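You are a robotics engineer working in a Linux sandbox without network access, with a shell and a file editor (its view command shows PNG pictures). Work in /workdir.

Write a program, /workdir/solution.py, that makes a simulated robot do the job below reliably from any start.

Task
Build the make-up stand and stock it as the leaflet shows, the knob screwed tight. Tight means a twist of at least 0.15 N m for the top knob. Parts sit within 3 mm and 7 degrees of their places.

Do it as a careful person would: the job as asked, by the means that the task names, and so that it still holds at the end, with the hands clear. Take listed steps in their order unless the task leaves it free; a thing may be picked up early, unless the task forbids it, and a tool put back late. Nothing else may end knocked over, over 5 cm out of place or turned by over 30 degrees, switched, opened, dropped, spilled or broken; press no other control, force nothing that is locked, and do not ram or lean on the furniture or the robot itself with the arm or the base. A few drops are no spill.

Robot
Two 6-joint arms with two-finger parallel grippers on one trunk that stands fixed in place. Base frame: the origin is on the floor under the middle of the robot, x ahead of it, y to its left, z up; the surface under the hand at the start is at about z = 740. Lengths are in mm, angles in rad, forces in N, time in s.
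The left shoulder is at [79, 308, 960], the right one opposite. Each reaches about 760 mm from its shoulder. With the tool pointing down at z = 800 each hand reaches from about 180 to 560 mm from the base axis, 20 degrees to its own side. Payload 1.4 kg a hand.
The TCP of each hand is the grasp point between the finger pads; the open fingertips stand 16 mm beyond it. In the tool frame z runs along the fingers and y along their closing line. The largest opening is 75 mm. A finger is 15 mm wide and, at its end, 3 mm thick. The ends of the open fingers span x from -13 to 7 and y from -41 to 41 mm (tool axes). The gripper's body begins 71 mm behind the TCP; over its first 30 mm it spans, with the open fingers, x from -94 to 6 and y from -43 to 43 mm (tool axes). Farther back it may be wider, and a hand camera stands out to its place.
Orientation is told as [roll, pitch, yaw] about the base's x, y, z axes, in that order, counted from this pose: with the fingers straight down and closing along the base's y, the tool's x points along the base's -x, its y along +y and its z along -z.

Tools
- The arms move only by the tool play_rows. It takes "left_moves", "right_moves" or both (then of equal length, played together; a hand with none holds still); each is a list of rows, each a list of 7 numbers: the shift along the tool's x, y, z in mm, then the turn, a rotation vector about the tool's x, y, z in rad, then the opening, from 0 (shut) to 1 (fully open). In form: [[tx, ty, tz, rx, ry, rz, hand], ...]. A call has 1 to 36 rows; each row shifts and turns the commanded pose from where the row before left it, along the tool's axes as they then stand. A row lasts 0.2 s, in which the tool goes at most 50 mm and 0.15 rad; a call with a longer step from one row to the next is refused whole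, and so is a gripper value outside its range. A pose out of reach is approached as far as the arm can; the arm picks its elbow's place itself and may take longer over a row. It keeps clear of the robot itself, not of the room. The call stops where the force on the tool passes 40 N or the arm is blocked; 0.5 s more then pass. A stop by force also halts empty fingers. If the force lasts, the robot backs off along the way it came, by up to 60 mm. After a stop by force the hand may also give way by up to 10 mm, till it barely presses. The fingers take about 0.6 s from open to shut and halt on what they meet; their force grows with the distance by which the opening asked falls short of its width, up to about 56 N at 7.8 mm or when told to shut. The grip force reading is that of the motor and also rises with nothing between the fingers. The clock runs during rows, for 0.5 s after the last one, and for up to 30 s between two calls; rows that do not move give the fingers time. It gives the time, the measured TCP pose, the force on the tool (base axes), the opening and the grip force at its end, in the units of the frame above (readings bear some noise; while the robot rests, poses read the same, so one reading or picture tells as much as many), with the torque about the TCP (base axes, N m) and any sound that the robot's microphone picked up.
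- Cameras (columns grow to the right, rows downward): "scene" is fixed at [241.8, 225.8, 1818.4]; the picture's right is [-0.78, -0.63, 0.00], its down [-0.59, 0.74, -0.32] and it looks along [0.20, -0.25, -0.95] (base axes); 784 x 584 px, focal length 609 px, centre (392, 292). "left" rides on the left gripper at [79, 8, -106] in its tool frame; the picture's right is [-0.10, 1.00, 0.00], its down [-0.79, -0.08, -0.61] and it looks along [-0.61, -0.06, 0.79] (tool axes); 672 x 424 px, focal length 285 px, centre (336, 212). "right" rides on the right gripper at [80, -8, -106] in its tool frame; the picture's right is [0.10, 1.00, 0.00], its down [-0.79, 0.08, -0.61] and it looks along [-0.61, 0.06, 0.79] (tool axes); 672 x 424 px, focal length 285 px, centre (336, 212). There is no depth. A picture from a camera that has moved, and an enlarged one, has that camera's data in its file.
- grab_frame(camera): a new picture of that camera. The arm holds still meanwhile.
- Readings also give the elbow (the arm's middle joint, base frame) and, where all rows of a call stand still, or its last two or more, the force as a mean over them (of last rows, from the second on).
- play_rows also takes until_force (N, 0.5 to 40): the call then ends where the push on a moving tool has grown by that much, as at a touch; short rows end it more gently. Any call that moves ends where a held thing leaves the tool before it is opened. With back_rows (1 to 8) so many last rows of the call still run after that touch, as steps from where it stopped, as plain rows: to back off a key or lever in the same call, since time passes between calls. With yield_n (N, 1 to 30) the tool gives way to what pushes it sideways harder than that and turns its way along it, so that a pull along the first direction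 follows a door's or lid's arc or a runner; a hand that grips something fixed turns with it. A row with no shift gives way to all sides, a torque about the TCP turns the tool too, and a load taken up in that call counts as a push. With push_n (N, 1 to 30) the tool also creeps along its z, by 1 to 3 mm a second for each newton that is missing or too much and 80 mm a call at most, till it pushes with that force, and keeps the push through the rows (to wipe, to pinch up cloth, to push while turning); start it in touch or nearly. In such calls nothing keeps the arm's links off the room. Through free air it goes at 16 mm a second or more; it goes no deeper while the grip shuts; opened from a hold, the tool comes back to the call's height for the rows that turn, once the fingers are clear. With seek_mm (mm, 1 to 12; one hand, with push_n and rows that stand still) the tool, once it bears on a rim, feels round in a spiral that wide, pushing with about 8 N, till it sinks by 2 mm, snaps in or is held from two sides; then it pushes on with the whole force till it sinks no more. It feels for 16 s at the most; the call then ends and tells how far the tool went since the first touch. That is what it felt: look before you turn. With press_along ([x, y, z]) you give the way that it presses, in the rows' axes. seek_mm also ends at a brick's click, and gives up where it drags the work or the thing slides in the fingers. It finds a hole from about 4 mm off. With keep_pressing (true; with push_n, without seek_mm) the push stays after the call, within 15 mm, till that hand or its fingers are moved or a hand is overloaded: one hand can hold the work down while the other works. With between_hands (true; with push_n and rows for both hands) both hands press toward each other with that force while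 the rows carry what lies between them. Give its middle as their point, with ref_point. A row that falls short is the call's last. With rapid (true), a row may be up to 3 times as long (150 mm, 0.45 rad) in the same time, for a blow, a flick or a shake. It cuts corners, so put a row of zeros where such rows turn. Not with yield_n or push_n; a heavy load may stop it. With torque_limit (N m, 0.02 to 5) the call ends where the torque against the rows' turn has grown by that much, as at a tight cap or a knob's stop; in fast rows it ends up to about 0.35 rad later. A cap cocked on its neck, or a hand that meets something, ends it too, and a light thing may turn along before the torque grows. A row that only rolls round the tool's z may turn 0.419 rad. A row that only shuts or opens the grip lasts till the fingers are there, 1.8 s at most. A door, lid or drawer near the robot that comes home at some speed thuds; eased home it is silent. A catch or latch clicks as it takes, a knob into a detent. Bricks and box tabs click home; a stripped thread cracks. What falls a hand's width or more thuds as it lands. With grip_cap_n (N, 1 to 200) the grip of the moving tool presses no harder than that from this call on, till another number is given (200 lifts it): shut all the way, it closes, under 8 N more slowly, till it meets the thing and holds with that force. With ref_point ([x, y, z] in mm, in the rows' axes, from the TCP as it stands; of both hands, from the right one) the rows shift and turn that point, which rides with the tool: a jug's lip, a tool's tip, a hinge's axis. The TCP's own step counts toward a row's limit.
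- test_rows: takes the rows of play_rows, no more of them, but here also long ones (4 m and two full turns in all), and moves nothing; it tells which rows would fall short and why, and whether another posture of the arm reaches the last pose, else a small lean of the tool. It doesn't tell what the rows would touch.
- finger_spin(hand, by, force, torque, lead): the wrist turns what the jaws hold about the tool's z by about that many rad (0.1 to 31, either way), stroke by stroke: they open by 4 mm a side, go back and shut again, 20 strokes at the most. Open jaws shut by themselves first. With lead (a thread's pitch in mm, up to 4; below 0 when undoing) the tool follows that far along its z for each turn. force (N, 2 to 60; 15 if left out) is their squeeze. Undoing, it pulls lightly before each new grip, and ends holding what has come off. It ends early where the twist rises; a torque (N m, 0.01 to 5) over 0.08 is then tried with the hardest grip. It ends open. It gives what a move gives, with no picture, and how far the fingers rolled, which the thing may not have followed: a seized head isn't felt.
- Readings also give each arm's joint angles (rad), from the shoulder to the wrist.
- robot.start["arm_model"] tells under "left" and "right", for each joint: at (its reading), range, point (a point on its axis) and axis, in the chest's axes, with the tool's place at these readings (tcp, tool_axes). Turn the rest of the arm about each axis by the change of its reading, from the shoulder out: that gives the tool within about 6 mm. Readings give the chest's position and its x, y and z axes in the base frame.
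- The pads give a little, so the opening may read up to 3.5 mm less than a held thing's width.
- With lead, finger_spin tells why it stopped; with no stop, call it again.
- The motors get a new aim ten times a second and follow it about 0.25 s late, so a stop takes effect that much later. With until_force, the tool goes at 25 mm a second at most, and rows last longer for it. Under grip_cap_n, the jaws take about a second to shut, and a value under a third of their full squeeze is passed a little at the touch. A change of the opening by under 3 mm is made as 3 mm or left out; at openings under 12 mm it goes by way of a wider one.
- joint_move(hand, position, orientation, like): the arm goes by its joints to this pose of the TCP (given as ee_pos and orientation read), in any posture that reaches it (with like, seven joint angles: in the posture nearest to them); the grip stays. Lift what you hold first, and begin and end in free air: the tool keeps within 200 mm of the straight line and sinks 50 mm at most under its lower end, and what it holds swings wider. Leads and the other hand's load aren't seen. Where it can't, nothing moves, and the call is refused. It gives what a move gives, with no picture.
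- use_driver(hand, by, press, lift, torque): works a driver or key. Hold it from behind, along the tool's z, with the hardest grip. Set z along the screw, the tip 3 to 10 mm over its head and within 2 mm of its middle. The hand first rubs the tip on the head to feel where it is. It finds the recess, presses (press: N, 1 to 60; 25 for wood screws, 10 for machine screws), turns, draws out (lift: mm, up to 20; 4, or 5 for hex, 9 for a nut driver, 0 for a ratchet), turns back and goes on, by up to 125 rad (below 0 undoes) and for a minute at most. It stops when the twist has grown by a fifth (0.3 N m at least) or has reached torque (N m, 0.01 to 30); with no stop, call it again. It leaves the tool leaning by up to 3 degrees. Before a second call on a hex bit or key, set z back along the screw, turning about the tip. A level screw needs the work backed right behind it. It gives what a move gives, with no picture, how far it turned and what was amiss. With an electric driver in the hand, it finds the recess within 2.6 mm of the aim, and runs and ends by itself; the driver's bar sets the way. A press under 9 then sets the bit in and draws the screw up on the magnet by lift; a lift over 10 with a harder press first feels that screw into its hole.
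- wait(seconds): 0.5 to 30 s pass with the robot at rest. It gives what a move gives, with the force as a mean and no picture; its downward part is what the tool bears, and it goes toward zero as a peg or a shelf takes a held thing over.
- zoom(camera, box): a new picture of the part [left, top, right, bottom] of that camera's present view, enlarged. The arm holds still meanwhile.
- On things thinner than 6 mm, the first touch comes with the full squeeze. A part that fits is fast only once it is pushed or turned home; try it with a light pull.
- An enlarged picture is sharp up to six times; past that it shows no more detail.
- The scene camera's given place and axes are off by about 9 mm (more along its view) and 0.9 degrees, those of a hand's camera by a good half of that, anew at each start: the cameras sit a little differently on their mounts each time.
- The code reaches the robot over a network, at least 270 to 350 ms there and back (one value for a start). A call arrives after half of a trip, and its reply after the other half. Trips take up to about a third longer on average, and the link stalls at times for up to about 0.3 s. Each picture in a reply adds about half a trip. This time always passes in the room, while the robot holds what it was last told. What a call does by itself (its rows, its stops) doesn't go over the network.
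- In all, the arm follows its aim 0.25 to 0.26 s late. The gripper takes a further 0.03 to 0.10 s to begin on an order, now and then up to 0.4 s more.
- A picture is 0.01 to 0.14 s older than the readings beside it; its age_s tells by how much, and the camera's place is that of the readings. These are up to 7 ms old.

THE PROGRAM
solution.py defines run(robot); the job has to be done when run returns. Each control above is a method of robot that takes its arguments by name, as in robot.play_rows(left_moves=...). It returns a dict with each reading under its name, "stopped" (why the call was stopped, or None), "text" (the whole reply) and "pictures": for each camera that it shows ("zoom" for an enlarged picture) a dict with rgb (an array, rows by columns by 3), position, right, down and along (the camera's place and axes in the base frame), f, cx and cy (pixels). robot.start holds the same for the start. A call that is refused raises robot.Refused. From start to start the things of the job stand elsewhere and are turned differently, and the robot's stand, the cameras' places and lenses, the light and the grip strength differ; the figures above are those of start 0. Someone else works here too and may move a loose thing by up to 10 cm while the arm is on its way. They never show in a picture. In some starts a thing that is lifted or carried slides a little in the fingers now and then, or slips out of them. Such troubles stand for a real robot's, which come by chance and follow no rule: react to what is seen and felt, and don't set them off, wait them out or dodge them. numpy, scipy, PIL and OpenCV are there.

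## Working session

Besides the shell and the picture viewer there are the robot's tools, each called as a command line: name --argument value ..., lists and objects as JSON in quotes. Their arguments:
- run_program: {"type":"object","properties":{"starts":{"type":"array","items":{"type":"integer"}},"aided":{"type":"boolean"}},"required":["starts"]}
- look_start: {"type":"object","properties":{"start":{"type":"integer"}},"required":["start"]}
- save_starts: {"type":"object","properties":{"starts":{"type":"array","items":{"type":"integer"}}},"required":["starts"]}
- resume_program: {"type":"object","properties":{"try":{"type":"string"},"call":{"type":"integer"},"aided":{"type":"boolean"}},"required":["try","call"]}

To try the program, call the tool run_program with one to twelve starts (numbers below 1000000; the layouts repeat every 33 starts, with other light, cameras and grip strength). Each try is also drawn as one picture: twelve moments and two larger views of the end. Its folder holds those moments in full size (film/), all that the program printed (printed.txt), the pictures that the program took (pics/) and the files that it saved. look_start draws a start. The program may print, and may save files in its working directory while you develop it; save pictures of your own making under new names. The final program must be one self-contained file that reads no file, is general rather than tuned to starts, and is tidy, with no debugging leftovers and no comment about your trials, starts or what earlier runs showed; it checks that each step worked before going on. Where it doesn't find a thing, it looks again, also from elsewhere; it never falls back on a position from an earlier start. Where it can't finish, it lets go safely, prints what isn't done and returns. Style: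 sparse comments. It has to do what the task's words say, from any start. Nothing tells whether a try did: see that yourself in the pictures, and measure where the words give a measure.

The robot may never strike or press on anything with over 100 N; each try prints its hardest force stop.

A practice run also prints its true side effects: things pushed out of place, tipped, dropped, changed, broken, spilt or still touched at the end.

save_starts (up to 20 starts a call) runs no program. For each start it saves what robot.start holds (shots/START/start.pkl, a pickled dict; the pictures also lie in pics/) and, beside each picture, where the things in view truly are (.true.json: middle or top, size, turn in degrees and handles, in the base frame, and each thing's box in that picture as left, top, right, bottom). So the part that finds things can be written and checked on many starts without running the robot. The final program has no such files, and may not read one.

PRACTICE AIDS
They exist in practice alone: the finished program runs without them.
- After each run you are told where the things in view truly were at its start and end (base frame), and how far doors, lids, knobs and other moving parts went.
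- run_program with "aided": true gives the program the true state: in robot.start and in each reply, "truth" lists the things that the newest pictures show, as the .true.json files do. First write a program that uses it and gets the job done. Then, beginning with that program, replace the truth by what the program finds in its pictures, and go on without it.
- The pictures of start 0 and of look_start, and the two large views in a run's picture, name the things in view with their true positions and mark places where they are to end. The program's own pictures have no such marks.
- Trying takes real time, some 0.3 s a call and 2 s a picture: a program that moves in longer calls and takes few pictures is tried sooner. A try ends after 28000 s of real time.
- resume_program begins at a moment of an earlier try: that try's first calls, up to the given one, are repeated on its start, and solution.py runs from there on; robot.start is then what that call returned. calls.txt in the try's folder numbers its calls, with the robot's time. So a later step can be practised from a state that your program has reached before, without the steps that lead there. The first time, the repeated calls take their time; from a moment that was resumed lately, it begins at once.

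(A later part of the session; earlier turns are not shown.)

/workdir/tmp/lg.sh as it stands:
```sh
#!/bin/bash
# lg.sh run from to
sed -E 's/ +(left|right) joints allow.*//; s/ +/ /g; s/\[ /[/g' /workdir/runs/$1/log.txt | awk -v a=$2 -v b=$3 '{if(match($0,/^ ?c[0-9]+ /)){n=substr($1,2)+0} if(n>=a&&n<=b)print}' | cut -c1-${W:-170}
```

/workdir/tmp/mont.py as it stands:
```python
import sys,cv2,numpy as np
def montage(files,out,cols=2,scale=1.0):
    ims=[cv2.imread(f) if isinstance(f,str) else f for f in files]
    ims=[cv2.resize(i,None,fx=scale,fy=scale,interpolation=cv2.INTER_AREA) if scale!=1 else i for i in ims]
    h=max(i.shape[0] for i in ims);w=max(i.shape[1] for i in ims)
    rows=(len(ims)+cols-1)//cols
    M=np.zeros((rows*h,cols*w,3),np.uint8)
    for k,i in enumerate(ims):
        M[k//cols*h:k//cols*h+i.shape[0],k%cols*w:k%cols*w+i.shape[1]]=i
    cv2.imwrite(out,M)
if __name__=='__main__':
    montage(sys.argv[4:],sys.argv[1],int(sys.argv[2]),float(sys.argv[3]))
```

```bash
cd /workdir; W=250 tmp/lg.sh 036_start13 0 12 | grep -E "^ ?p" | cut -c1-330; W=200 tmp/lg.sh 036_start13 264 283 | cut -c1-200; R=runs/036_start13; python tmp/mont.py tmp/a.png 2 1 $R/ov/005.jpg $R/ov/126.jpg
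```

```text
 p1 scene f760 ?lea:0.76/1.0/0.50 ?lea:0.44/1.0/0.36 ?lea:0.47/1.0/0.35 ?lea:0.71/1.0/0.35 ?lea:0.49/1.0/0.34 lea:0.99/90/s13/d24.1
 p2 scene f1910 ?lip:0.78/1.0/0.68 ?lip:0.78/1.0/0.51 ?lip:0.45/0.4/0.38 ?lip:0.44/0.3/0.34 lip:0.88/96/s0/d1.8 ?var:0.73/0.9/0.59 var:0.84/86/s0/d0.9 ?kno:0.77/1.0/0.67 kno:0.96/48/s0/d0.6
 p3 scene f1734 ?sma:0.98/1.0/0.57 sma:1.00/522/s8/d12.7 ?lip:0.78/1.0/0.68 ?lip:0.77/1.0/0.67 ?lip:0.77/1.0/0.66 ?lip:0.77/1.0/0.66 ?lip:0.45/0.4/0.38 ?lip:0.45/0.4/0.37 lip:0.88/96/s0/d1.7 lip:0.86/96/s0/d1.3 lip:0.86/96/s0/d1.0 ?var:0.72/0.9/0.64 
 p4 scene f1558 ?lar:0.91/1.0/0.50 lar:0.93/620/s24/d21.3 ?bas:0.81/1.0/0.48 bas:0.86/249/s2/d4.4 ?var:0.73/0.9/0.62 var:0.83/86/s0/d0.5 ?jar:0.71/1.0/0.48 jar:0.78/97/s0/d2.0
 p5 scene f1414 ?lar:0.91/1.0/0.49 ?rac:0.95/1.0/0.57 ?rac:0.71/1.0/0.42 ?rac:0.68/1.0/0.41 ?rac:0.45/1.0/0.28 ?rac:0.44/1.0/0.26 rac:0.99/297/s5/d4.5 ?jar:0.64/1.0/0.45 ?jar:0.63/1.0/0.44 jar:0.72/96/s0/d1.1 jar:0.71/96/s0/d1.1
 p6 right f285 lar:0.65/572/s2/d14.6 rac:0.93/299/s2/d2.5 sma:0.99/518/s5/d4.7 bas:0.85/248/s1/d1.5 kno:0.96/48/s4/d2.9 pan:0.94/49/s0/d0.5 pan:0.92/49/s0/d0.4 pan:0.98/49/s0/d0.5 pan:1.00/50/s0/d0.2 jar:0.72/96/s1/d1.0 jar:0.83/54/s0/d0.4 jar:0.81/2
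 p7 right f285 lar:0.75/497/s3/d6.2 rac:0.92/322/s2/d1.2 bas:0.83/244/s1/d1.3 pan:0.98/49/s0/d0.1 pan:0.98/50/s0/d0.3 pan:0.94/50/s0/d0.2 pan:1.00/52/s0/d0.3 jar:0.83/95/s2/d1.3 jar:0.84/95/s1/d1.1 jar:0.79/53/s0/d0.7 var:0.82/88/s0/d0.4 lip:0.91/96/
 p8 right f498 bas:0.80/246/s1/d0.2
 c264 t469 play l n1 [350.6 77.9 801.2] F [1.5 -0.3 2.3] tz -0.11 gap 50.3 0.1 
 c265 t472 play l n7 [330.8 101.6 840.3] F [4.2 -2.9 -2. ] tz 0.1 gap 50.3 0.0 
 p111 left f285 lar:0.88/121/s1/d1.0 bas:0.98/87/s2/d1.0 pan:0.76/37/s0/d0.3 pan:0.86/37/s1/d0.5 jar:0.72/83/s0/d0.8
## c266 t472 put [-1.6 -0.5 0.2] [-0. 0. -0.]
CHECKPOINT 266 real 852
 p112 scene f948 lar:0.79/107/s0/d0.7 rac:0.99/191/s4/d1.5 sma:0.98/505/s0/d0.9 kno:0.96/48/s0/d0.6 jar:0.70/96/s0/d0.5 var:0.86/86/s0/d1.0 var:0.82/61/s0/d0.4 var:0.88/86/s0/d1.0 var:0.83/87/s0/d0.9 
## c267 t472 TROUBLE it is out of reach
 p113 left f285 lar:0.86/119/s2/d0.7 sma:0.81/237/s1/d1.1 bas:0.94/72/s1/d0.5 kno:1.00/52/s0/d0.7 pan:0.84/37/s0/d0.2 pan:0.73/37/s0/d0.2 jar:0.70/83/s1/d0.2 var:0.75/79/s2/d1.0 var:0.78/49/s1/d0.8 va
 c269 t479 play l n22 [90.3 544.4 990. ] F [0.4 -2.3 -1.1] tz -0.05 gap 50.3 0.1 
 p114 scene f1935 sma:1.00/508/s2/d6.1 kno:0.96/48/s0/d0.2 var:0.81/86/s0/d0.7 var:0.83/86/s1/d0.6 var:0.78/87/s0/d0.4 lip:0.90/96/s0/d0.5 lip:0.89/96/s0/d0.5 lip:0.91/96/s0/d0.3 lip:0.91/96/s0/d0.2
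 p115 scene f1753 lar:0.91/255/s2/d4.7 sma:1.00/519/s1/d4.9 bas:0.92/106/s1/d0.7 kno:0.94/48/s0/d0.3 pan:1.00/52/s0/d0.3 pan:0.97/36/s0/d0.2 pan:0.96/47/s1/d0.6 pan:1.00/51/s1/d0.7 jar:0.80/49/s0/d0.3
 p116 scene f1558 lar:0.92/301/s1/d4.0 rac:0.96/83/s5/d1.1 sma:0.99/519/s1/d4.1 bas:0.93/105/s1/d1.1 pan:1.00/53/s0/d0.2 pan:0.97/36/s0/d0.1 pan:0.96/47/s1/d0.5 pan:1.00/51/s0/d0.5 jar:0.80/49/s0/d0.2
 p117 scene f1392 lar:0.83/225/s1/d4.7 rac:0.99/191/s5/d0.7 pan:1.00/41/s0/d0.3 pan:1.00/26/s0/d0.8 jar:0.69/90/s0/d0.5 jar:0.73/30/s0/d0.1
CHECKPOINT 273 real 870
 p118 scene f948 lar:0.78/302/s1/d4.5 rac:0.99/191/s3/d1.5 sma:0.98/519/s0/d0.5 bas:0.90/105/s1/d0.7 kno:0.96/48/s0/d0.5 jar:0.73/30/s0/d0.1 var:0.86/86/s0/d1.0 var:0.82/61/s0/d0.4 var:0.87/86/s0/d1.0
## c274 t479 TROUBLE it is out of reach
 p119 scene f1935 sma:1.00/508/s2/d5.9 kno:0.96/48/s0/d0.2 var:0.81/86/s0/d0.5 var:0.85/86/s1/d0.5 var:0.79/87/s0/d0.3 lip:0.91/96/s0/d0.5 lip:0.91/96/s0/d0.6 lip:0.91/96/s0/d0.3 lip:0.91/96/s0/d0.2
 p120 scene f1753 lar:0.90/257/s2/d4.5 sma:1.00/519/s1/d4.8 bas:0.92/106/s1/d1.1 kno:0.94/48/s0/d0.3 pan:1.00/52/s0/d0.2 pan:0.97/36/s0/d0.1 pan:0.96/47/s0/d0.6 pan:1.00/51/s0/d0.6 jar:0.78/49/s0/d0.2
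 p121 scene f1558 lar:0.90/303/s1/d3.8 rac:0.96/83/s3/d0.9 sma:1.00/519/s1/d4.0 bas:0.93/105/s1/d1.0 pan:1.00/53/s0/d0.2 pan:0.97/36/s0/d0.1 pan:0.96/47/s0/d0.6 pan:1.00/51/s0/d0.5 jar:0.80/49/s0/d0.2
 p122 scene f1392 lar:0.83/226/s1/d4.4 rac:0.99/191/s4/d0.7 pan:0.98/41/s0/d0.3 pan:1.00/26/s0/d0.6 jar:0.67/90/s0/d0.4 jar:0.73/30/s0/d0.1
CHECKPOINT 278 real 881
 p123 scene f948 lar:0.78/304/s1/d4.4 rac:0.99/191/s3/d1.4 sma:0.98/519/s0/d0.5 bas:0.90/105/s1/d0.6 kno:0.96/48/s0/d0.6 jar:0.73/30/s0/d0.1 var:0.87/86/s0/d1.0 var:0.82/60/s0/d0.4 var:0.87/86/s0/d1.1
## c279 t479 TROUBLE it is out of reach
 p124 scene f1935 sma:1.00/508/s1/d5.8 kno:0.96/48/s0/d0.2 var:0.81/86/s0/d0.5 var:0.85/86/s0/d0.5 var:0.79/87/s0/d0.3 lip:0.91/96/s0/d0.5 lip:0.90/96/s0/d0.6 lip:0.89/96/s0/d0.4 lip:0.91/96/s0/d0.3
 p125 scene f1753 lar:0.91/258/s1/d4.4 sma:1.00/519/s1/d4.6 bas:0.91/105/s1/d1.1 kno:0.96/48/s0/d0.3 pan:1.00/52/s0/d0.2 pan:0.97/36/s0/d0.1 pan:0.96/47/s0/d0.6 pan:1.00/51/s0/d0.6 jar:0.78/49/s0/d0.2
 p126 scene f1558 lar:0.91/303/s1/d3.7 rac:0.96/83/s3/d0.7 sma:1.00/519/s1/d3.8 bas:0.94/105/s1/d1.0 pan:0.98/53/s0/d0.2 pan:0.97/36/s0/d0.1 pan:0.96/47/s0/d0.6 pan:1.00/51/s0/d0.5 jar:0.80/49/s0/d0.2
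 p127 scene f1392 lar:0.83/227/s1/d4.3 rac:1.00/191/s3/d0.6 pan:0.98/41/s0/d0.2 pan:1.00/26/s0/d0.7 jar:0.65/91/s0/d0.5 jar:0.73/30/s0/d0.1
Traceback (most recent call last):
 File "/workdir/src/job.py", line 657, in build
 self.step(kind)
 ~~~~~~~~~^^^^^^
 File "/workdir/src/job.py", line 627, in step
 raise DeadEnd("it is out of reach" if things else "it is not to be found")
job.DeadEnd: it is out of reach

During handling of the above exception, another exception occurred:

Traceback (most recent call last):
 File "/workdir/src/rig.py", line 77, in start
 try: body(j)
 ~~~~^^^
 File "solution.py", line 4, in body
 j.build();j.finish()
 ~~~~~~~^^
 File "/workdir/src/job.py", line 666, in build
 raise Trouble(f"{kind}: {trouble}")
arm.Trouble: jar: it is out of reach

left [-0.1 -1.2 0.8 2.4 1.6 0.4 0.8 0.8 0.1] [0.6 0. 0.2]
right [1.4 -0.7 0.2 1. 1.7 -0.8 0.6 0.3 0.3] [1.3 1.4 0.3]
```

View /workdir/tmp/a.png

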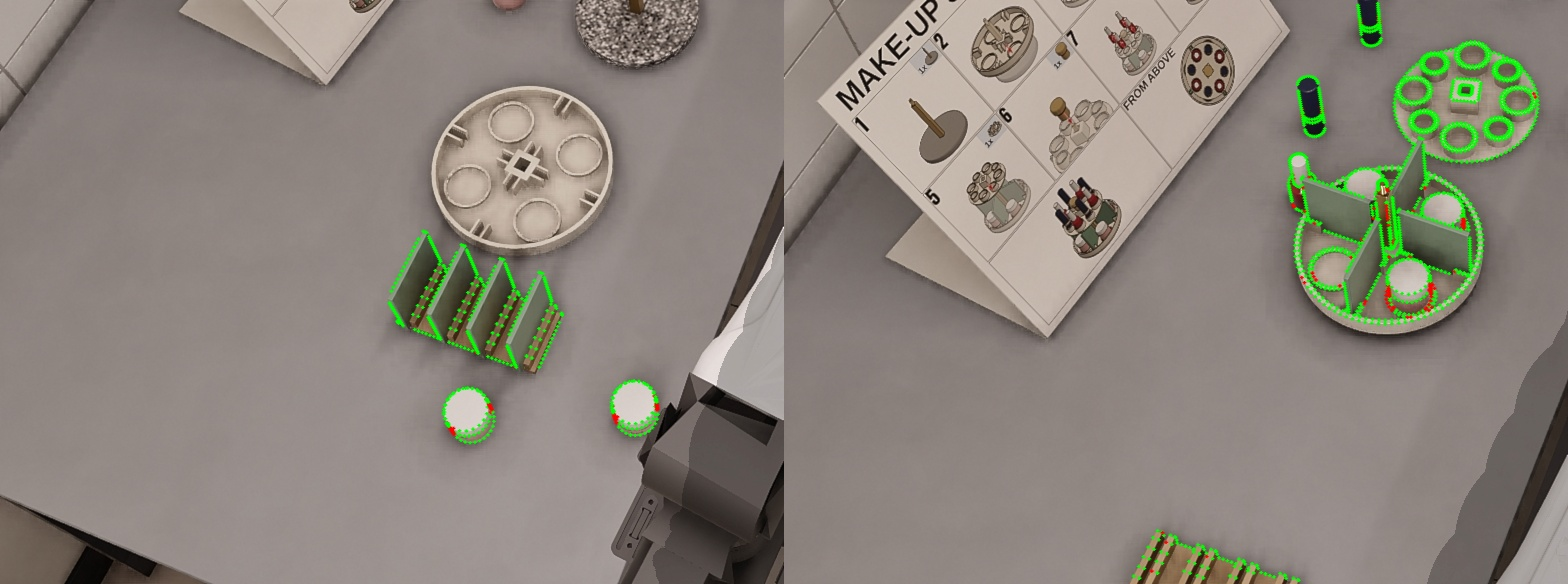

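```bash
cd /workdir; ls; wc -l src/*.py
```

```text
a.png
pics
runs
shots
solution.py
src
src_v1
src_v2
src_v3
src_v4
src_v5
src_v6
start0
tmp
   105 src/arm.py
    36 src/dev.py
    13 src/draw.py
   674 src/job.py
   145 src/kin.py
   439 src/plan.py
    81 src/rig.py
   216 src/shapes.py
   435 src/vis.py
   531 src/world.py
    35 src/x1.py
  2710 total
```

```bash
cd /workdir; cat src/plan.py
```

```text
from world import *

# T is the tool's pose in the thing's frame; the fingers open by spare on each side, and by half of it to let go.
Grasp = namedtuple("Grasp", "T width spare merit")
Move = namedtuple("Move", "score thing seat hand grasp pick")

ROOMY = 40.0
BACK = 50.0
SHORT_BACK = 36.0
LIFT = 28.0
HOVER = 15.0
EASY = 24.0
TIPPED = pose(ry(7 * DEG), (-1.9, 0, 4.2))
FIRST_TURN = np.array([-12, -24, -36, -48]) * DEG


class Seat:
    """A place at T in the parent, or on the table. A thing enters from mouth above it, maybe tipped, and ends at rest in it."""

    def __init__(self, parent, T, mouth, tipped=False, rest=np.eye(4)):
        self.parent, self.T, self.mouth, self.tipped, self.rest = parent, T, mouth, tipped, rest

    def pose(self):
        return self.parent.pose() @ self.T if self.parent else self.T


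def leaning(at, width, spare, leans, yaw=0.0, merit=0.0, short=0.0):
    return [Grasp(backed(pose(tool_axes(yaw, lean * DEG), at), short), width, spare, merit - (lean / 25) ** 2) for lean in leans]


def round_grasps(z, width, spare, tip):
    """The last ones hold with the fingertips alone, to reach farthest."""
    return leaning(z * UP, width, spare, (0, 15, 25, 34, 42, 49)) + leaning(tip * UP, width, spare, (50, 54, 57), merit=-5, short=9)


def lying_grasps(at, width, spare, depth, leans, yaw=0.0):
    """For a thing on its side; the fingertips go down by depth past its middle."""
    return [leaning(at, width, spare, [lean], yaw, short=max(16 + (4.6 * abs(np.cos(lean * DEG)) - depth) / abs(np.sin(lean * DEG)), 0))[0]
            ._replace(merit=-5) for lean in leans]


def tipped_grasps(head, foot, length, depth):
    """By the head, to stand a round thing up or turn it; by the foot, if it is upside down; and from end to end."""
    ends = [backed(pose(np.array([[0, 0, 1], [s, 0, 0], [0, s, 0]]), length / 2 * UP), max(20.6 - 1.41 * depth, 0)) for s in (-1, 1)]
    return (lying_grasps(head[0] * UP, head[1], 7, depth, (-42, -48, -55, -70, -90, 50, 56, 63, 90, 110, 126, 138))
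            + lying_grasps(foot[0] * UP, foot[1], 7, depth, (-127, 138))
            + [Grasp(T, length, min((75 - length) / 2, 7), -9) for T in ends])


def backed(T, way):
    return T @ pose(None, np.multiply.outer(way, -UP))


GRASPS = {
    "jar": round_grasps(33, 39, 7, 31),
    "varnish": round_grasps(57, 16.4, 8, 55),
    "lipstick": round_grasps(60, 20, 8, 56),
    "knob": round_grasps(28, 28, 7, 25),
    "small tier": leaning(23.5 * UP, 28, 6, (0, 15, 25, 35, 42, 48))
    + [g for a in (-30, 30) for g in leaning(23.5 * UP, 38, 5, (40, 48), a * DEG, -12)],
    "large tier": [g for a in (-21 * DEG, 21 * DEG) for side in (-1, 1)
                   for g in leaning(rz(a) @ (86, 0, 23), 4, 6, (0, 15, 25, 33, 40), a + side * QUARTER)],
    "panel": [g for x in (-14, 0, 14) for g in leaning((x, 0, 63), 5, 7, (0, 15, 22, 28, 34, 40, 50), merit=-abs(x) / 20)]
    + leaning(66 * UP, 69, 3, (15, 25, 33, 40, 47), QUARTER),
    "base": leaning(111 * UP, 12, 6, (10, 22, 32, 42)),
}

# More grasps, for things that have fallen.
RESCUES = {
    "jar": tipped_grasps((31, 39), (7, 38.6), 38, 15),
    "varnish": tipped_grasps((55, 16.4), (10, 26.6), 68, 10),
    "lipstick": tipped_grasps((57, 20), (12, 20), 72, 7.5),
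    "knob": tipped_grasps((24, 28), (6, 21.4), 30, 11),
    "panel": lying_grasps(66 * UP, 69, 3, 1.9, (-40, -47, -54, -70, -90, 50, 56, 63, 90), QUARTER)
    + leaning(66 * UP, 69, 3, (-30, -15, 0), QUARTER, -3)
    + [g._replace(merit=-5) for x, leans in ((-22, (35, 55, 63)), (0, (-35, -18)), (22, (-35, -52, -60)))
       for g in leaning((x, 0, 63), 5, 7, leans)],
}


def grasps(kind):
    return GRASPS[kind] + RESCUES.get(kind, [])


def seats(world, kind):
    def four(parent, radius, first, mouth):
        return [Seat(world.one(parent), pose(rz(first + k * QUARTER)) @ pose(None, (radius, 0, 4)), mouth, kind == "panel")
                for k in range(4)]

    if kind in ("large tier", "small tier", "knob"):
        z = {"large tier": 14, "small tier": 94, "knob": 120}[kind]
        return [Seat(world.one("base"), pose(None, z * UP), 132 - z)]
    return four(*{"panel": ("large tier", 48.5, 0, 16.5), "jar": ("large tier", 56, QUARTER / 2, 5),
                  "varnish": ("small tier", 53, 0, 13.5), "lipstick": ("small tier", 53, QUARTER / 2, 13.5)}[kind])


def turns(shape):
    """The turns after which a shape is the same."""
    T = pose(rz(np.arange(0, 2 * np.pi - 0.01, shape.period or 12 * DEG)))
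    return np.vstack([T, T @ pose(rx(np.pi), 76 * UP)]) if shape is SHAPES["panel"] else T


def between(q0, q1, step=0.03):
    return np.linspace(q0, q1, int(np.abs(q1 - q0).max() / step) + 2)


def glide(A, B, count):
    """Poses on the level from A to B."""
    t = np.linspace(0, 1, count)
    return pose(rz(t * wrap(heading(B) - heading(A))) @ A[:3, :3], A[:3, 3] + np.outer(t, B[:3, 3] - A[:3, 3]))


def travel(T):
    """The way between successive poses, with a turn counted by the sweep of the hand."""
    x = offset(T[:-1], T[1:])
    return np.maximum(norm(x[:, :3]), 320 * norm(x[:, 3:]))


HAND_BALLS = np.array([(0, 0, -10, 35), (-25, 0, -80, 62), (-70, 0, -82, 48), (10, 0, -135, 52), (87, 0, -115, 27)], float)
# Ways out of a place: straight up by so much, then to a point (outward, sideways, up).
DETOURS = [[(0, (-pull, 0, h)) for h in (20, 50, 100, 150, 200) for pull in (0, 0.35 * h + 10, h + 50)] + [(100, (-70, 0, 130))],
           [(rise, (out, side, rise + h)) for rise in (0, 30, 60, 90, 110) for out in (20, -40, -120) for side in (-80, 0, 80)
            for h in (10, 70)]]
TRUNK = Shape()
TRUNK.box((20, 0, 838), (145, 425, 52))
TRUNK.tube(60, 800, 1900, at=(-40, 0))
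for side in SIDE:
    TRUNK.tube(72, 880, 1000, at=shoulder(side)[:2])


def trunk_room(pts, radii):
    return (np.minimum(TRUNK.distance(pts.reshape(-1, 3)).reshape(pts.shape[:-1]), 700 - np.abs(pts[..., 1])) - radii).min(-1)


def reach(name, stations):
    """Scores rows of poses by how easily the arm takes all of them."""
    q, margin = solve(name, stations)
    margin, twist = margin.min(0), (q[0, ..., 4] - QUARTER) ** 2 + 0.6 * q[0, ..., 5] ** 2
    free = trunk_room(apply(stations[[0, -2]], HAND_BALLS[:, :3]), HAND_BALLS[:, 3]).min(0) > 4
    return q, np.where(free & (margin > 0.025), 20 - 0.3 / np.maximum(margin, 0.025) - twist, -np.inf)


def worth_of(score):
    return score + np.where(score > EASY, 100, 50)


def pairings(worth, seat_count):
    """Each way to give the things seats, as keys of worth."""
    things = list({thing: 0 for thing, _ in worth})
    return [[pair for pair in zip(things, order) if pair in worth]
            for order in permutations(range(max(seat_count, len(things))), len(things))]


class Planner:
    """Chooses grasps and ways that are in reach and touch nothing."""

    def __init__(self, world):
        self.world, self.ground, self.failed = world, None, []

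    def gaps(self, pts, radii, skip):
        """Clearance of balls, given for several postures, from the things and the table, which fingertips may graze."""
        gaps = pts[..., 2] - TABLE - np.where(radii > 0, radii, -2)
        centres = pts.mean(1)
        span = norm(pts - centres[:, None]).max() + radii.max() + ROOMY
        for t in self.world.things:
            if t not in skip and not t.lost:
                rows = np.flatnonzero(norm(centres - t.middle()) < t.size() + span)
                i, k = np.nonzero(((pts[rows] - t.middle()) ** 2).sum(-1) < (t.size() + radii + ROOMY) ** 2)
                if len(i):
                    i = rows[i]
                    gaps[i, k] = np.minimum(gaps[i, k], t.shape.distance(apply(inv(t.pose()), pts[i, k])) - radii[k])
        return np.minimum(gaps.min(1), ROOMY)

    def hand_room(self, T, gap, skip, load=None):
        grip = gripper_balls(gap) if load is None else np.vstack([gripper_balls(gap), np.c_[load, np.zeros(len(load))]])
        return self.gaps(apply(T, grip[:, :3]), grip[:, 3] + np.clip(-grip[:, 2] / 25 - 0.6, 0, 2), skip)

    def room(self, name, q, gap, skip=(), load=None):
        """Clearance of the arm, and of the points that it carries, at each posture."""
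        frames = forward(name, q)
        pts, radii = link_balls(frames)
        return np.min([self.hand_room(frames[-1], gap, skip, load), self.gaps(pts[:, 9:], radii[9:] + 4, skip),
                       trunk_room(pts[:, 9:], radii[9:]), trunk_room(apply(frames[-1], HAND_BALLS[:, :3]), HAND_BALLS[:, 3])], 0)

    def rate(self, name, T, lifts, gap, width, skip):
        """Scores grasp poses by the reach and the clearance on the way back along the fingers and straight up.

        Without a hand's name only the gripper's clearance counts."""
        stations = np.array([backed(T, b) for b in (0, 14, 30, BACK)] + [raised(T, h) for h in lifts])
        q, score = reach(name, stations) if name else (None, np.zeros(len(T)))
        clear = np.where(score > -np.inf, ROOMY, 0.0)
        for k, S in enumerate(stations):
            ok, opening = clear > 1.5, gap if k < 4 else width
            if ok.any():
                room = self.room(name, q[k, ok], opening, skip) if name and k == 0 else self.hand_room(S[ok], opening, skip)
                clear[ok] = np.minimum(clear[ok], room)
        return np.where(clear > 1.5, score - 14 / np.maximum(clear, 1.5), -np.inf)

    def picks(self, thing, name, grasp):
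        T = thing.pose() @ turns(thing.shape) @ grasp.T
        return T, self.rate(name, T, (LIFT,), grasp.width + 2 * grasp.spare, grasp.width, [thing])

    def places(self, thing, name, grasp, seat, skip=()):
        T = seat.pose() @ seat.rest @ turns(thing.shape) @ grasp.T
        lifts = np.r_[np.arange(12, seat.mouth + 6, 25), seat.mouth + HOVER]
        score = self.rate(name, T, lifts, grasp.width + grasp.spare, grasp.width, [thing, *skip])
        if seat.tipped:
            entry = seat.pose() @ TIPPED @ turns(thing.shape) @ grasp.T
            score = np.minimum(score, self.rate(name, entry, lifts, grasp.width, grasp.width, [thing, *skip])) - 3
        if thing.kind == "knob" and seat.parent:
            score = np.min([np.roll(score, k) for k in range(len(FIRST_TURN) + 1)], 0) - 4
        return T, score

    def opening(self, T, thing, grasp):
        """How far the fingers can open to let go at T."""
        stations = backed(T, np.array([0, 14, 30.0]))
        gaps = [min(round(grasp.width + k * grasp.spare), 75) for k in (1, 1.5, 2, 3)]
        return max(gaps, key=lambda gap: min((gap - grasp.width) / 2, self.hand_room(stations, gap, [thing]).min() + 1.5))

    def sweep(self, knob, name, grasp):
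        """The headings, in clockwise order, through which a hand can turn the knob on its stud."""
        place = knob.pose()[:3, 3]
        out = place - shoulder(name)
        angles = np.arctan2(out[1], out[0]) + np.arange(100, -101, -5) * DEG
        T = pose(rz(angles), place) @ grasp.T
        q, margin = solve(name, np.array([T, backed(T, SHORT_BACK)]))
        ok = np.r_[False, (margin.min(0) > 0.1) & (self.room(name, q[0], grasp.width + 24, [knob]) > 7), False]
        return max((angles[a:b] for a, b in np.flatnonzero(np.diff(ok)).reshape(-1, 2)), key=len, default=angles[:0])

    def options(self, things):
        """For each hand and grasp, the things that it can take, with the best score and pose."""
        found = {}
        for thing in things:
            for name in SIDE:
                for k, grasp in enumerate(grasps(thing.kind) if thing.astray() else GRASPS[thing.kind]):
                    T, score = self.picks(thing, name, grasp)
                    merit = grasp.merit - 5 * sum(m.thing is thing and m.hand == name and m.grasp is grasp for m in self.failed)
                    if score.max() > -np.inf:
                        found.setdefault((name, k), []).append((thing, score.max() + merit, T[score.argmax()]))
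        return found

    def moves(self, options, free):
        """The best pairing of things with seats, as far as it can be done now."""
        best = {}
        for (name, k), takes in options.items():
            grasp = grasps(takes[0][0].kind)[k]
            for n, seat in enumerate(free):
                ease = self.places(takes[0][0], name, grasp, seat)[1].max()
                for thing, score, T in takes:
                    if score + ease > best.get((thing, n), (-np.inf,))[0]:
                        best[thing, n] = Move(score + ease, thing, seat, name, grasp, T)
        return max(([best[pair] for pair in way] for way in pairings(best, len(free))),
                   key=lambda moves: sum(worth_of(m.score) for m in moves))

    def mark_ground(self):
        """The table is known to reach at least as far as things stand on it."""
        feet = [apply(t.pose(), t.shape.skin)[:, :2] for t in self.world.things if t.kind != "leaflet"]
        self.ground = cv2.convexHull(np.float32(np.vstack(feet)))

    def spots(self, inset, step):
        grid = np.mgrid[260:700:step, -520:521:step, TABLE:TABLE + 1].reshape(3, -1).T
        return grid[[cv2.pointPolygonTest(self.ground, (x, y), True) > inset for x, y, _ in grid]]

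    def openness(self, pts, skip):
        """How far points on the table are from the things, on the level."""
        room = [t.shape.distance(apply(inv(t.pose()), pts + 9 * UP)) if t.kind in ("leaflet", "rack", "panel") or t.astray()
                else norm((pts - t.middle())[:, :2]) - t.shape.bounds[0] for t in self.world.things if t not in skip and not t.lost]
        return np.min(room, 0)

    def stand_move(self, options, free, least):
        """A shift and turn of the stand after which most of the things can be put in."""
        base = self.world.one("base")
        if self.world.one("small tier").seat or not options:
            return None
        W, parts = base.pose(), [t for t in self.world.things if t.rides(base)]
        loose, radius = [t for t in self.world.things if t not in parts], max(t.shape.bounds[0] for t in parts)
        here = W[:3, 3]
        need = min(self.openness(here[None], parts)[0] - 1, radius + 14)
        spots = [here] + [p for p in self.spots(45, 25) if 20 < norm(p - here) < 190 and abs(p[1]) < 130
                          and self.openness(np.linspace(here, p, 8), parts).min() > need
                          and self.openness(p[None], parts)[0] > 100]
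        goals = np.array([pose(rz(heading(W) + a * DEG), p) for p in spots for a in range(-90, 91, 15)])
        worth = {}
        for (name, k), takes in options.items():
            for n, seat in enumerate(free):
                T, score = self.places(takes[0][0], None, grasps(takes[0][0].kind)[k], seat, loose)
                ok = score > -np.inf
                if ok.any():
                    T = (goals @ inv(W))[:, None] @ T[ok][::1 + ok.sum() // 8]
                    ease = reach(name, np.array([T, raised(T, seat.mouth + HOVER + 12)]))[1].max(1) + score.max()
                    for thing, take, _ in takes:
                        worth[thing, n] = np.maximum(worth.get((thing, n), 0), worth_of(ease + take))
        value = np.max([sum((worth[pair] for pair in way), np.zeros(len(goals))) for way in pairings(worth, len(free))], 0)
        shift, turn = norm(goals[:, :3, 3] - here), np.abs(wrap(heading(goals) - heading(W)))
        value -= shift / 80 + turn + norm(goals[:, :2, 3] - (400, 0)) / 25
        handles = [(name, grasp, T, score + grasp.merit) for name in SIDE for grasp in GRASPS["base"]
                   for T, score in zip(*self.picks(base, name, grasp)) if score > -np.inf]
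        tries = 0
        for g in np.argsort(-value):
            if value[g] < 30 or tries > 8:
                return None
            steps = glide(W, goals[g], 6) @ inv(W)
            rated = [(score + reach(name, raised(steps @ T, 15)[::-1, None])[1][0], name, grasp, T) for name, grasp, T, score in handles]
            score, name, grasp, T = max(rated, key=lambda r: r[0], default=(-np.inf,) * 4)
            if score > 20 and self.room(name, solve(name, steps @ T)[0], 24, parts).min() > 10:
                tries += 1
                base.T = goals[g]
                helps = self.moves(options, free)
                base.T = W
                if any(m.score > least for m in helps):
                    return Move(score, base, Seat(None, goals[g], 0), name, grasp, T)

    def stops(self, thing):
        """Free places where a thing can stand for a while."""
        if thing.kind == "panel":
            rack = self.world.one("rack")
            return [Seat(rack, slot, 14) for k, slot in enumerate(RACK_SLOTS) if k not in self.world.racked()]
        spots = self.spots(thing.shape.bounds[0], 30)
        clear = self.openness(spots, [thing]) - thing.shape.bounds[0]
        found = []
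        for name in SIDE:
            far = norm((spots - shoulder(name))[:, :2])
            ranks = np.argsort(np.abs(far - 440) + np.abs(spots[:, 1]) / 2 - 2 * np.minimum(clear, 60))
            found += [Seat(None, pose(rz(heading(thing.pose())), spots[k]), 0) for k in ranks[clear[ranks] > 18][:8]]
        return found

    def beds(self, thing):
        """Free places where a thing can lie on its side, turned every way."""
        R = ry(QUARTER) @ rz(QUARTER * (thing.kind == "panel"))
        rest = pose(R, (-thing.shape.bounds[1] / 2, 0, -(thing.shape.points @ R[2]).min()))
        spots = self.spots(50, 30)
        spots = spots[self.openness(spots, [thing]) > thing.size() + 25]
        found = []
        for name in SIDE:
            out = spots - shoulder(name)
            for k in np.argsort(np.abs(norm(out[:, :2]) - 330) - np.minimum(self.openness(spots, [thing]), 130))[:3]:
                found += [Seat(None, pose(rz(np.arctan2(out[k, 1], out[k, 0]) + a * QUARTER), spots[k]), 0, rest=rest) for a in range(4)]
        return found

    def relay(self, options, stops, rating, least):
        """Puts a thing down where the rating of its options is higher than least."""
        best = None
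        for thing in {t: 0 for takes in options.values() for t, _, _ in takes}:
            mine = {key: [take for take in takes if take[0] is thing] for key, takes in options.items()}
            home = thing.parent, thing.T
            for stop in stops(thing):
                for there in self.moves({key: takes for key, takes in mine.items() if takes}, [stop]):
                    thing.parent, thing.T = stop.parent, stop.T @ stop.rest
                    onward = rating(self.options([thing]))
                    thing.parent, thing.T = home
                    if onward > least:
                        best, least = there, onward + 1
            if best:
                return best

    def rescue(self, thing, free):
        """The next move for a fallen thing: into a seat, else upright to a stop, else one that leads there."""
        def best(options, places):
            return max((m for place in places for m in self.moves(options, [place])), key=lambda m: m.score, default=None)

        def righting(options):
            move = best(options, stops + free)
            return move.score + 20 if move else max((takes[0][1] for (_, k), takes in options.items() if k in seatable), default=-np.inf)

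        options, stops = self.options([thing]), self.stops(thing)
        stops = stops[::1 + len(stops) // 6]
        seated, stood = best(options, free), best(options, stops)
        if seated or stood:
            return seated if not stood or seated and seated.score > stood.score - 6 else stood
        move = self.stand_move(options, free, -np.inf)
        if move or thing.kind not in RESCUES:
            return move
        seatable = [k for k, g in enumerate(grasps(thing.kind)) if any(self.places(thing, None, g, s)[1].max() > -np.inf for s in free)]
        return self.relay(options, self.beds, righting, righting(options) + 2)

    def next_move(self, things, free):
        """The move to make next: into a seat if that is easy, else one that makes it so."""
        def seating(options):
            return max((m.score for m in self.moves(options, free)), default=-np.inf)

        def by_faces(options):
            return max((takes[0][1] for (_, k), takes in options.items() if grasps("panel")[k].width < 60), default=-np.inf)

        for move in (self.rescue(thing, free) for thing in things if thing.astray()):
            if move:
                return move
        things = [thing for thing in things if not thing.astray()]
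        if not things:
            return None
        options = self.options(things)
        moves = self.moves(options, free)
        easy = [m for m in moves if m.score > EASY]
        if easy:
            return min(easy, key=lambda m: m.score)
        best = max(moves, key=lambda m: m.score, default=None)
        least = best.score + 4 if best else -np.inf
        move = self.stand_move(options, free, least)
        if things[0].kind == "panel":
            return move or best or self.relay(options, self.stops, by_faces, by_faces(options) + 1)
        return move or self.relay(options, self.stops, seating, least) or best

    def cost(self, name, q, gap, skip, load, floor):
        clear = self.room(name, q, gap, skip, load)
        if clear.min() < floor:
            return np.inf
        T = forward(name, q)[-1]
        lowest = apply(T, np.vstack([16 * UP, load]))[..., 2].min(1)
        risk = (np.maximum(ROOMY - clear, 0) / (np.maximum(clear, 0) + 4)) ** 2 + np.clip((TABLE + 90 - lowest) / 20, 0, 1.5)
        return travel(T) @ (1 + risk[1:])

    def route(self, name, q0, q1, gap, skip, load):
        """Postures from q0 to q1: straight to a high point, by the joints to another, and straight down; or None."""
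        for corners in DETOURS:
            way = self.route_over(name, q0, q1, gap, skip, load, corners)
            if way is not None:
                return way

    def route_over(self, name, q0, q1, gap, skip, load, corners):
        ends = self.room(name, np.array([q0, q1]), gap, skip, load)
        legs = []
        for q, room in zip((q0, q1), ends):
            T = forward(name, q)[-1]
            legs.append([(0.0, q[None])])
            for rise, shift in corners:
                bends = [np.zeros(3), rise * UP, rz(-SIDE[name] * q[0]) @ shift]
                line = np.vstack([bends[0]] + [np.linspace(a, b, int(np.ceil(norm(b - a) / 12)) + 1)[1:] for a, b in zip(bends, bends[1:])])
                leg, margin = solve(name, pose(None, line) @ T)
                if margin[1:].min() > min(0.02, margin[0]):
                    legs[-1].append((self.cost(name, leg, gap, skip, load, min(4.0, room - 1)), leg))
        pairs = [(c0 + c1, travel(forward(name, between(a[-1], b[-1], 0.2))[-1]).sum(), a, b)
                 for c0, a in legs[0] for c1, b in legs[1] if c0 + c1 < np.inf]
        best, way = np.inf, None
        for both, length, a, b in sorted(pairs, key=lambda p: p[0] + p[1]):
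            if both + length >= best:
                break
            total = both + self.cost(name, between(a[-1], b[-1], 0.04), gap, skip, load, min(6.0, ends.min() - 1))
            if total < best:
                best, way = total, np.vstack([a[:-1], between(a[-1], b[-1]), b[-2::-1][:len(b) - 1]])
        return way
```

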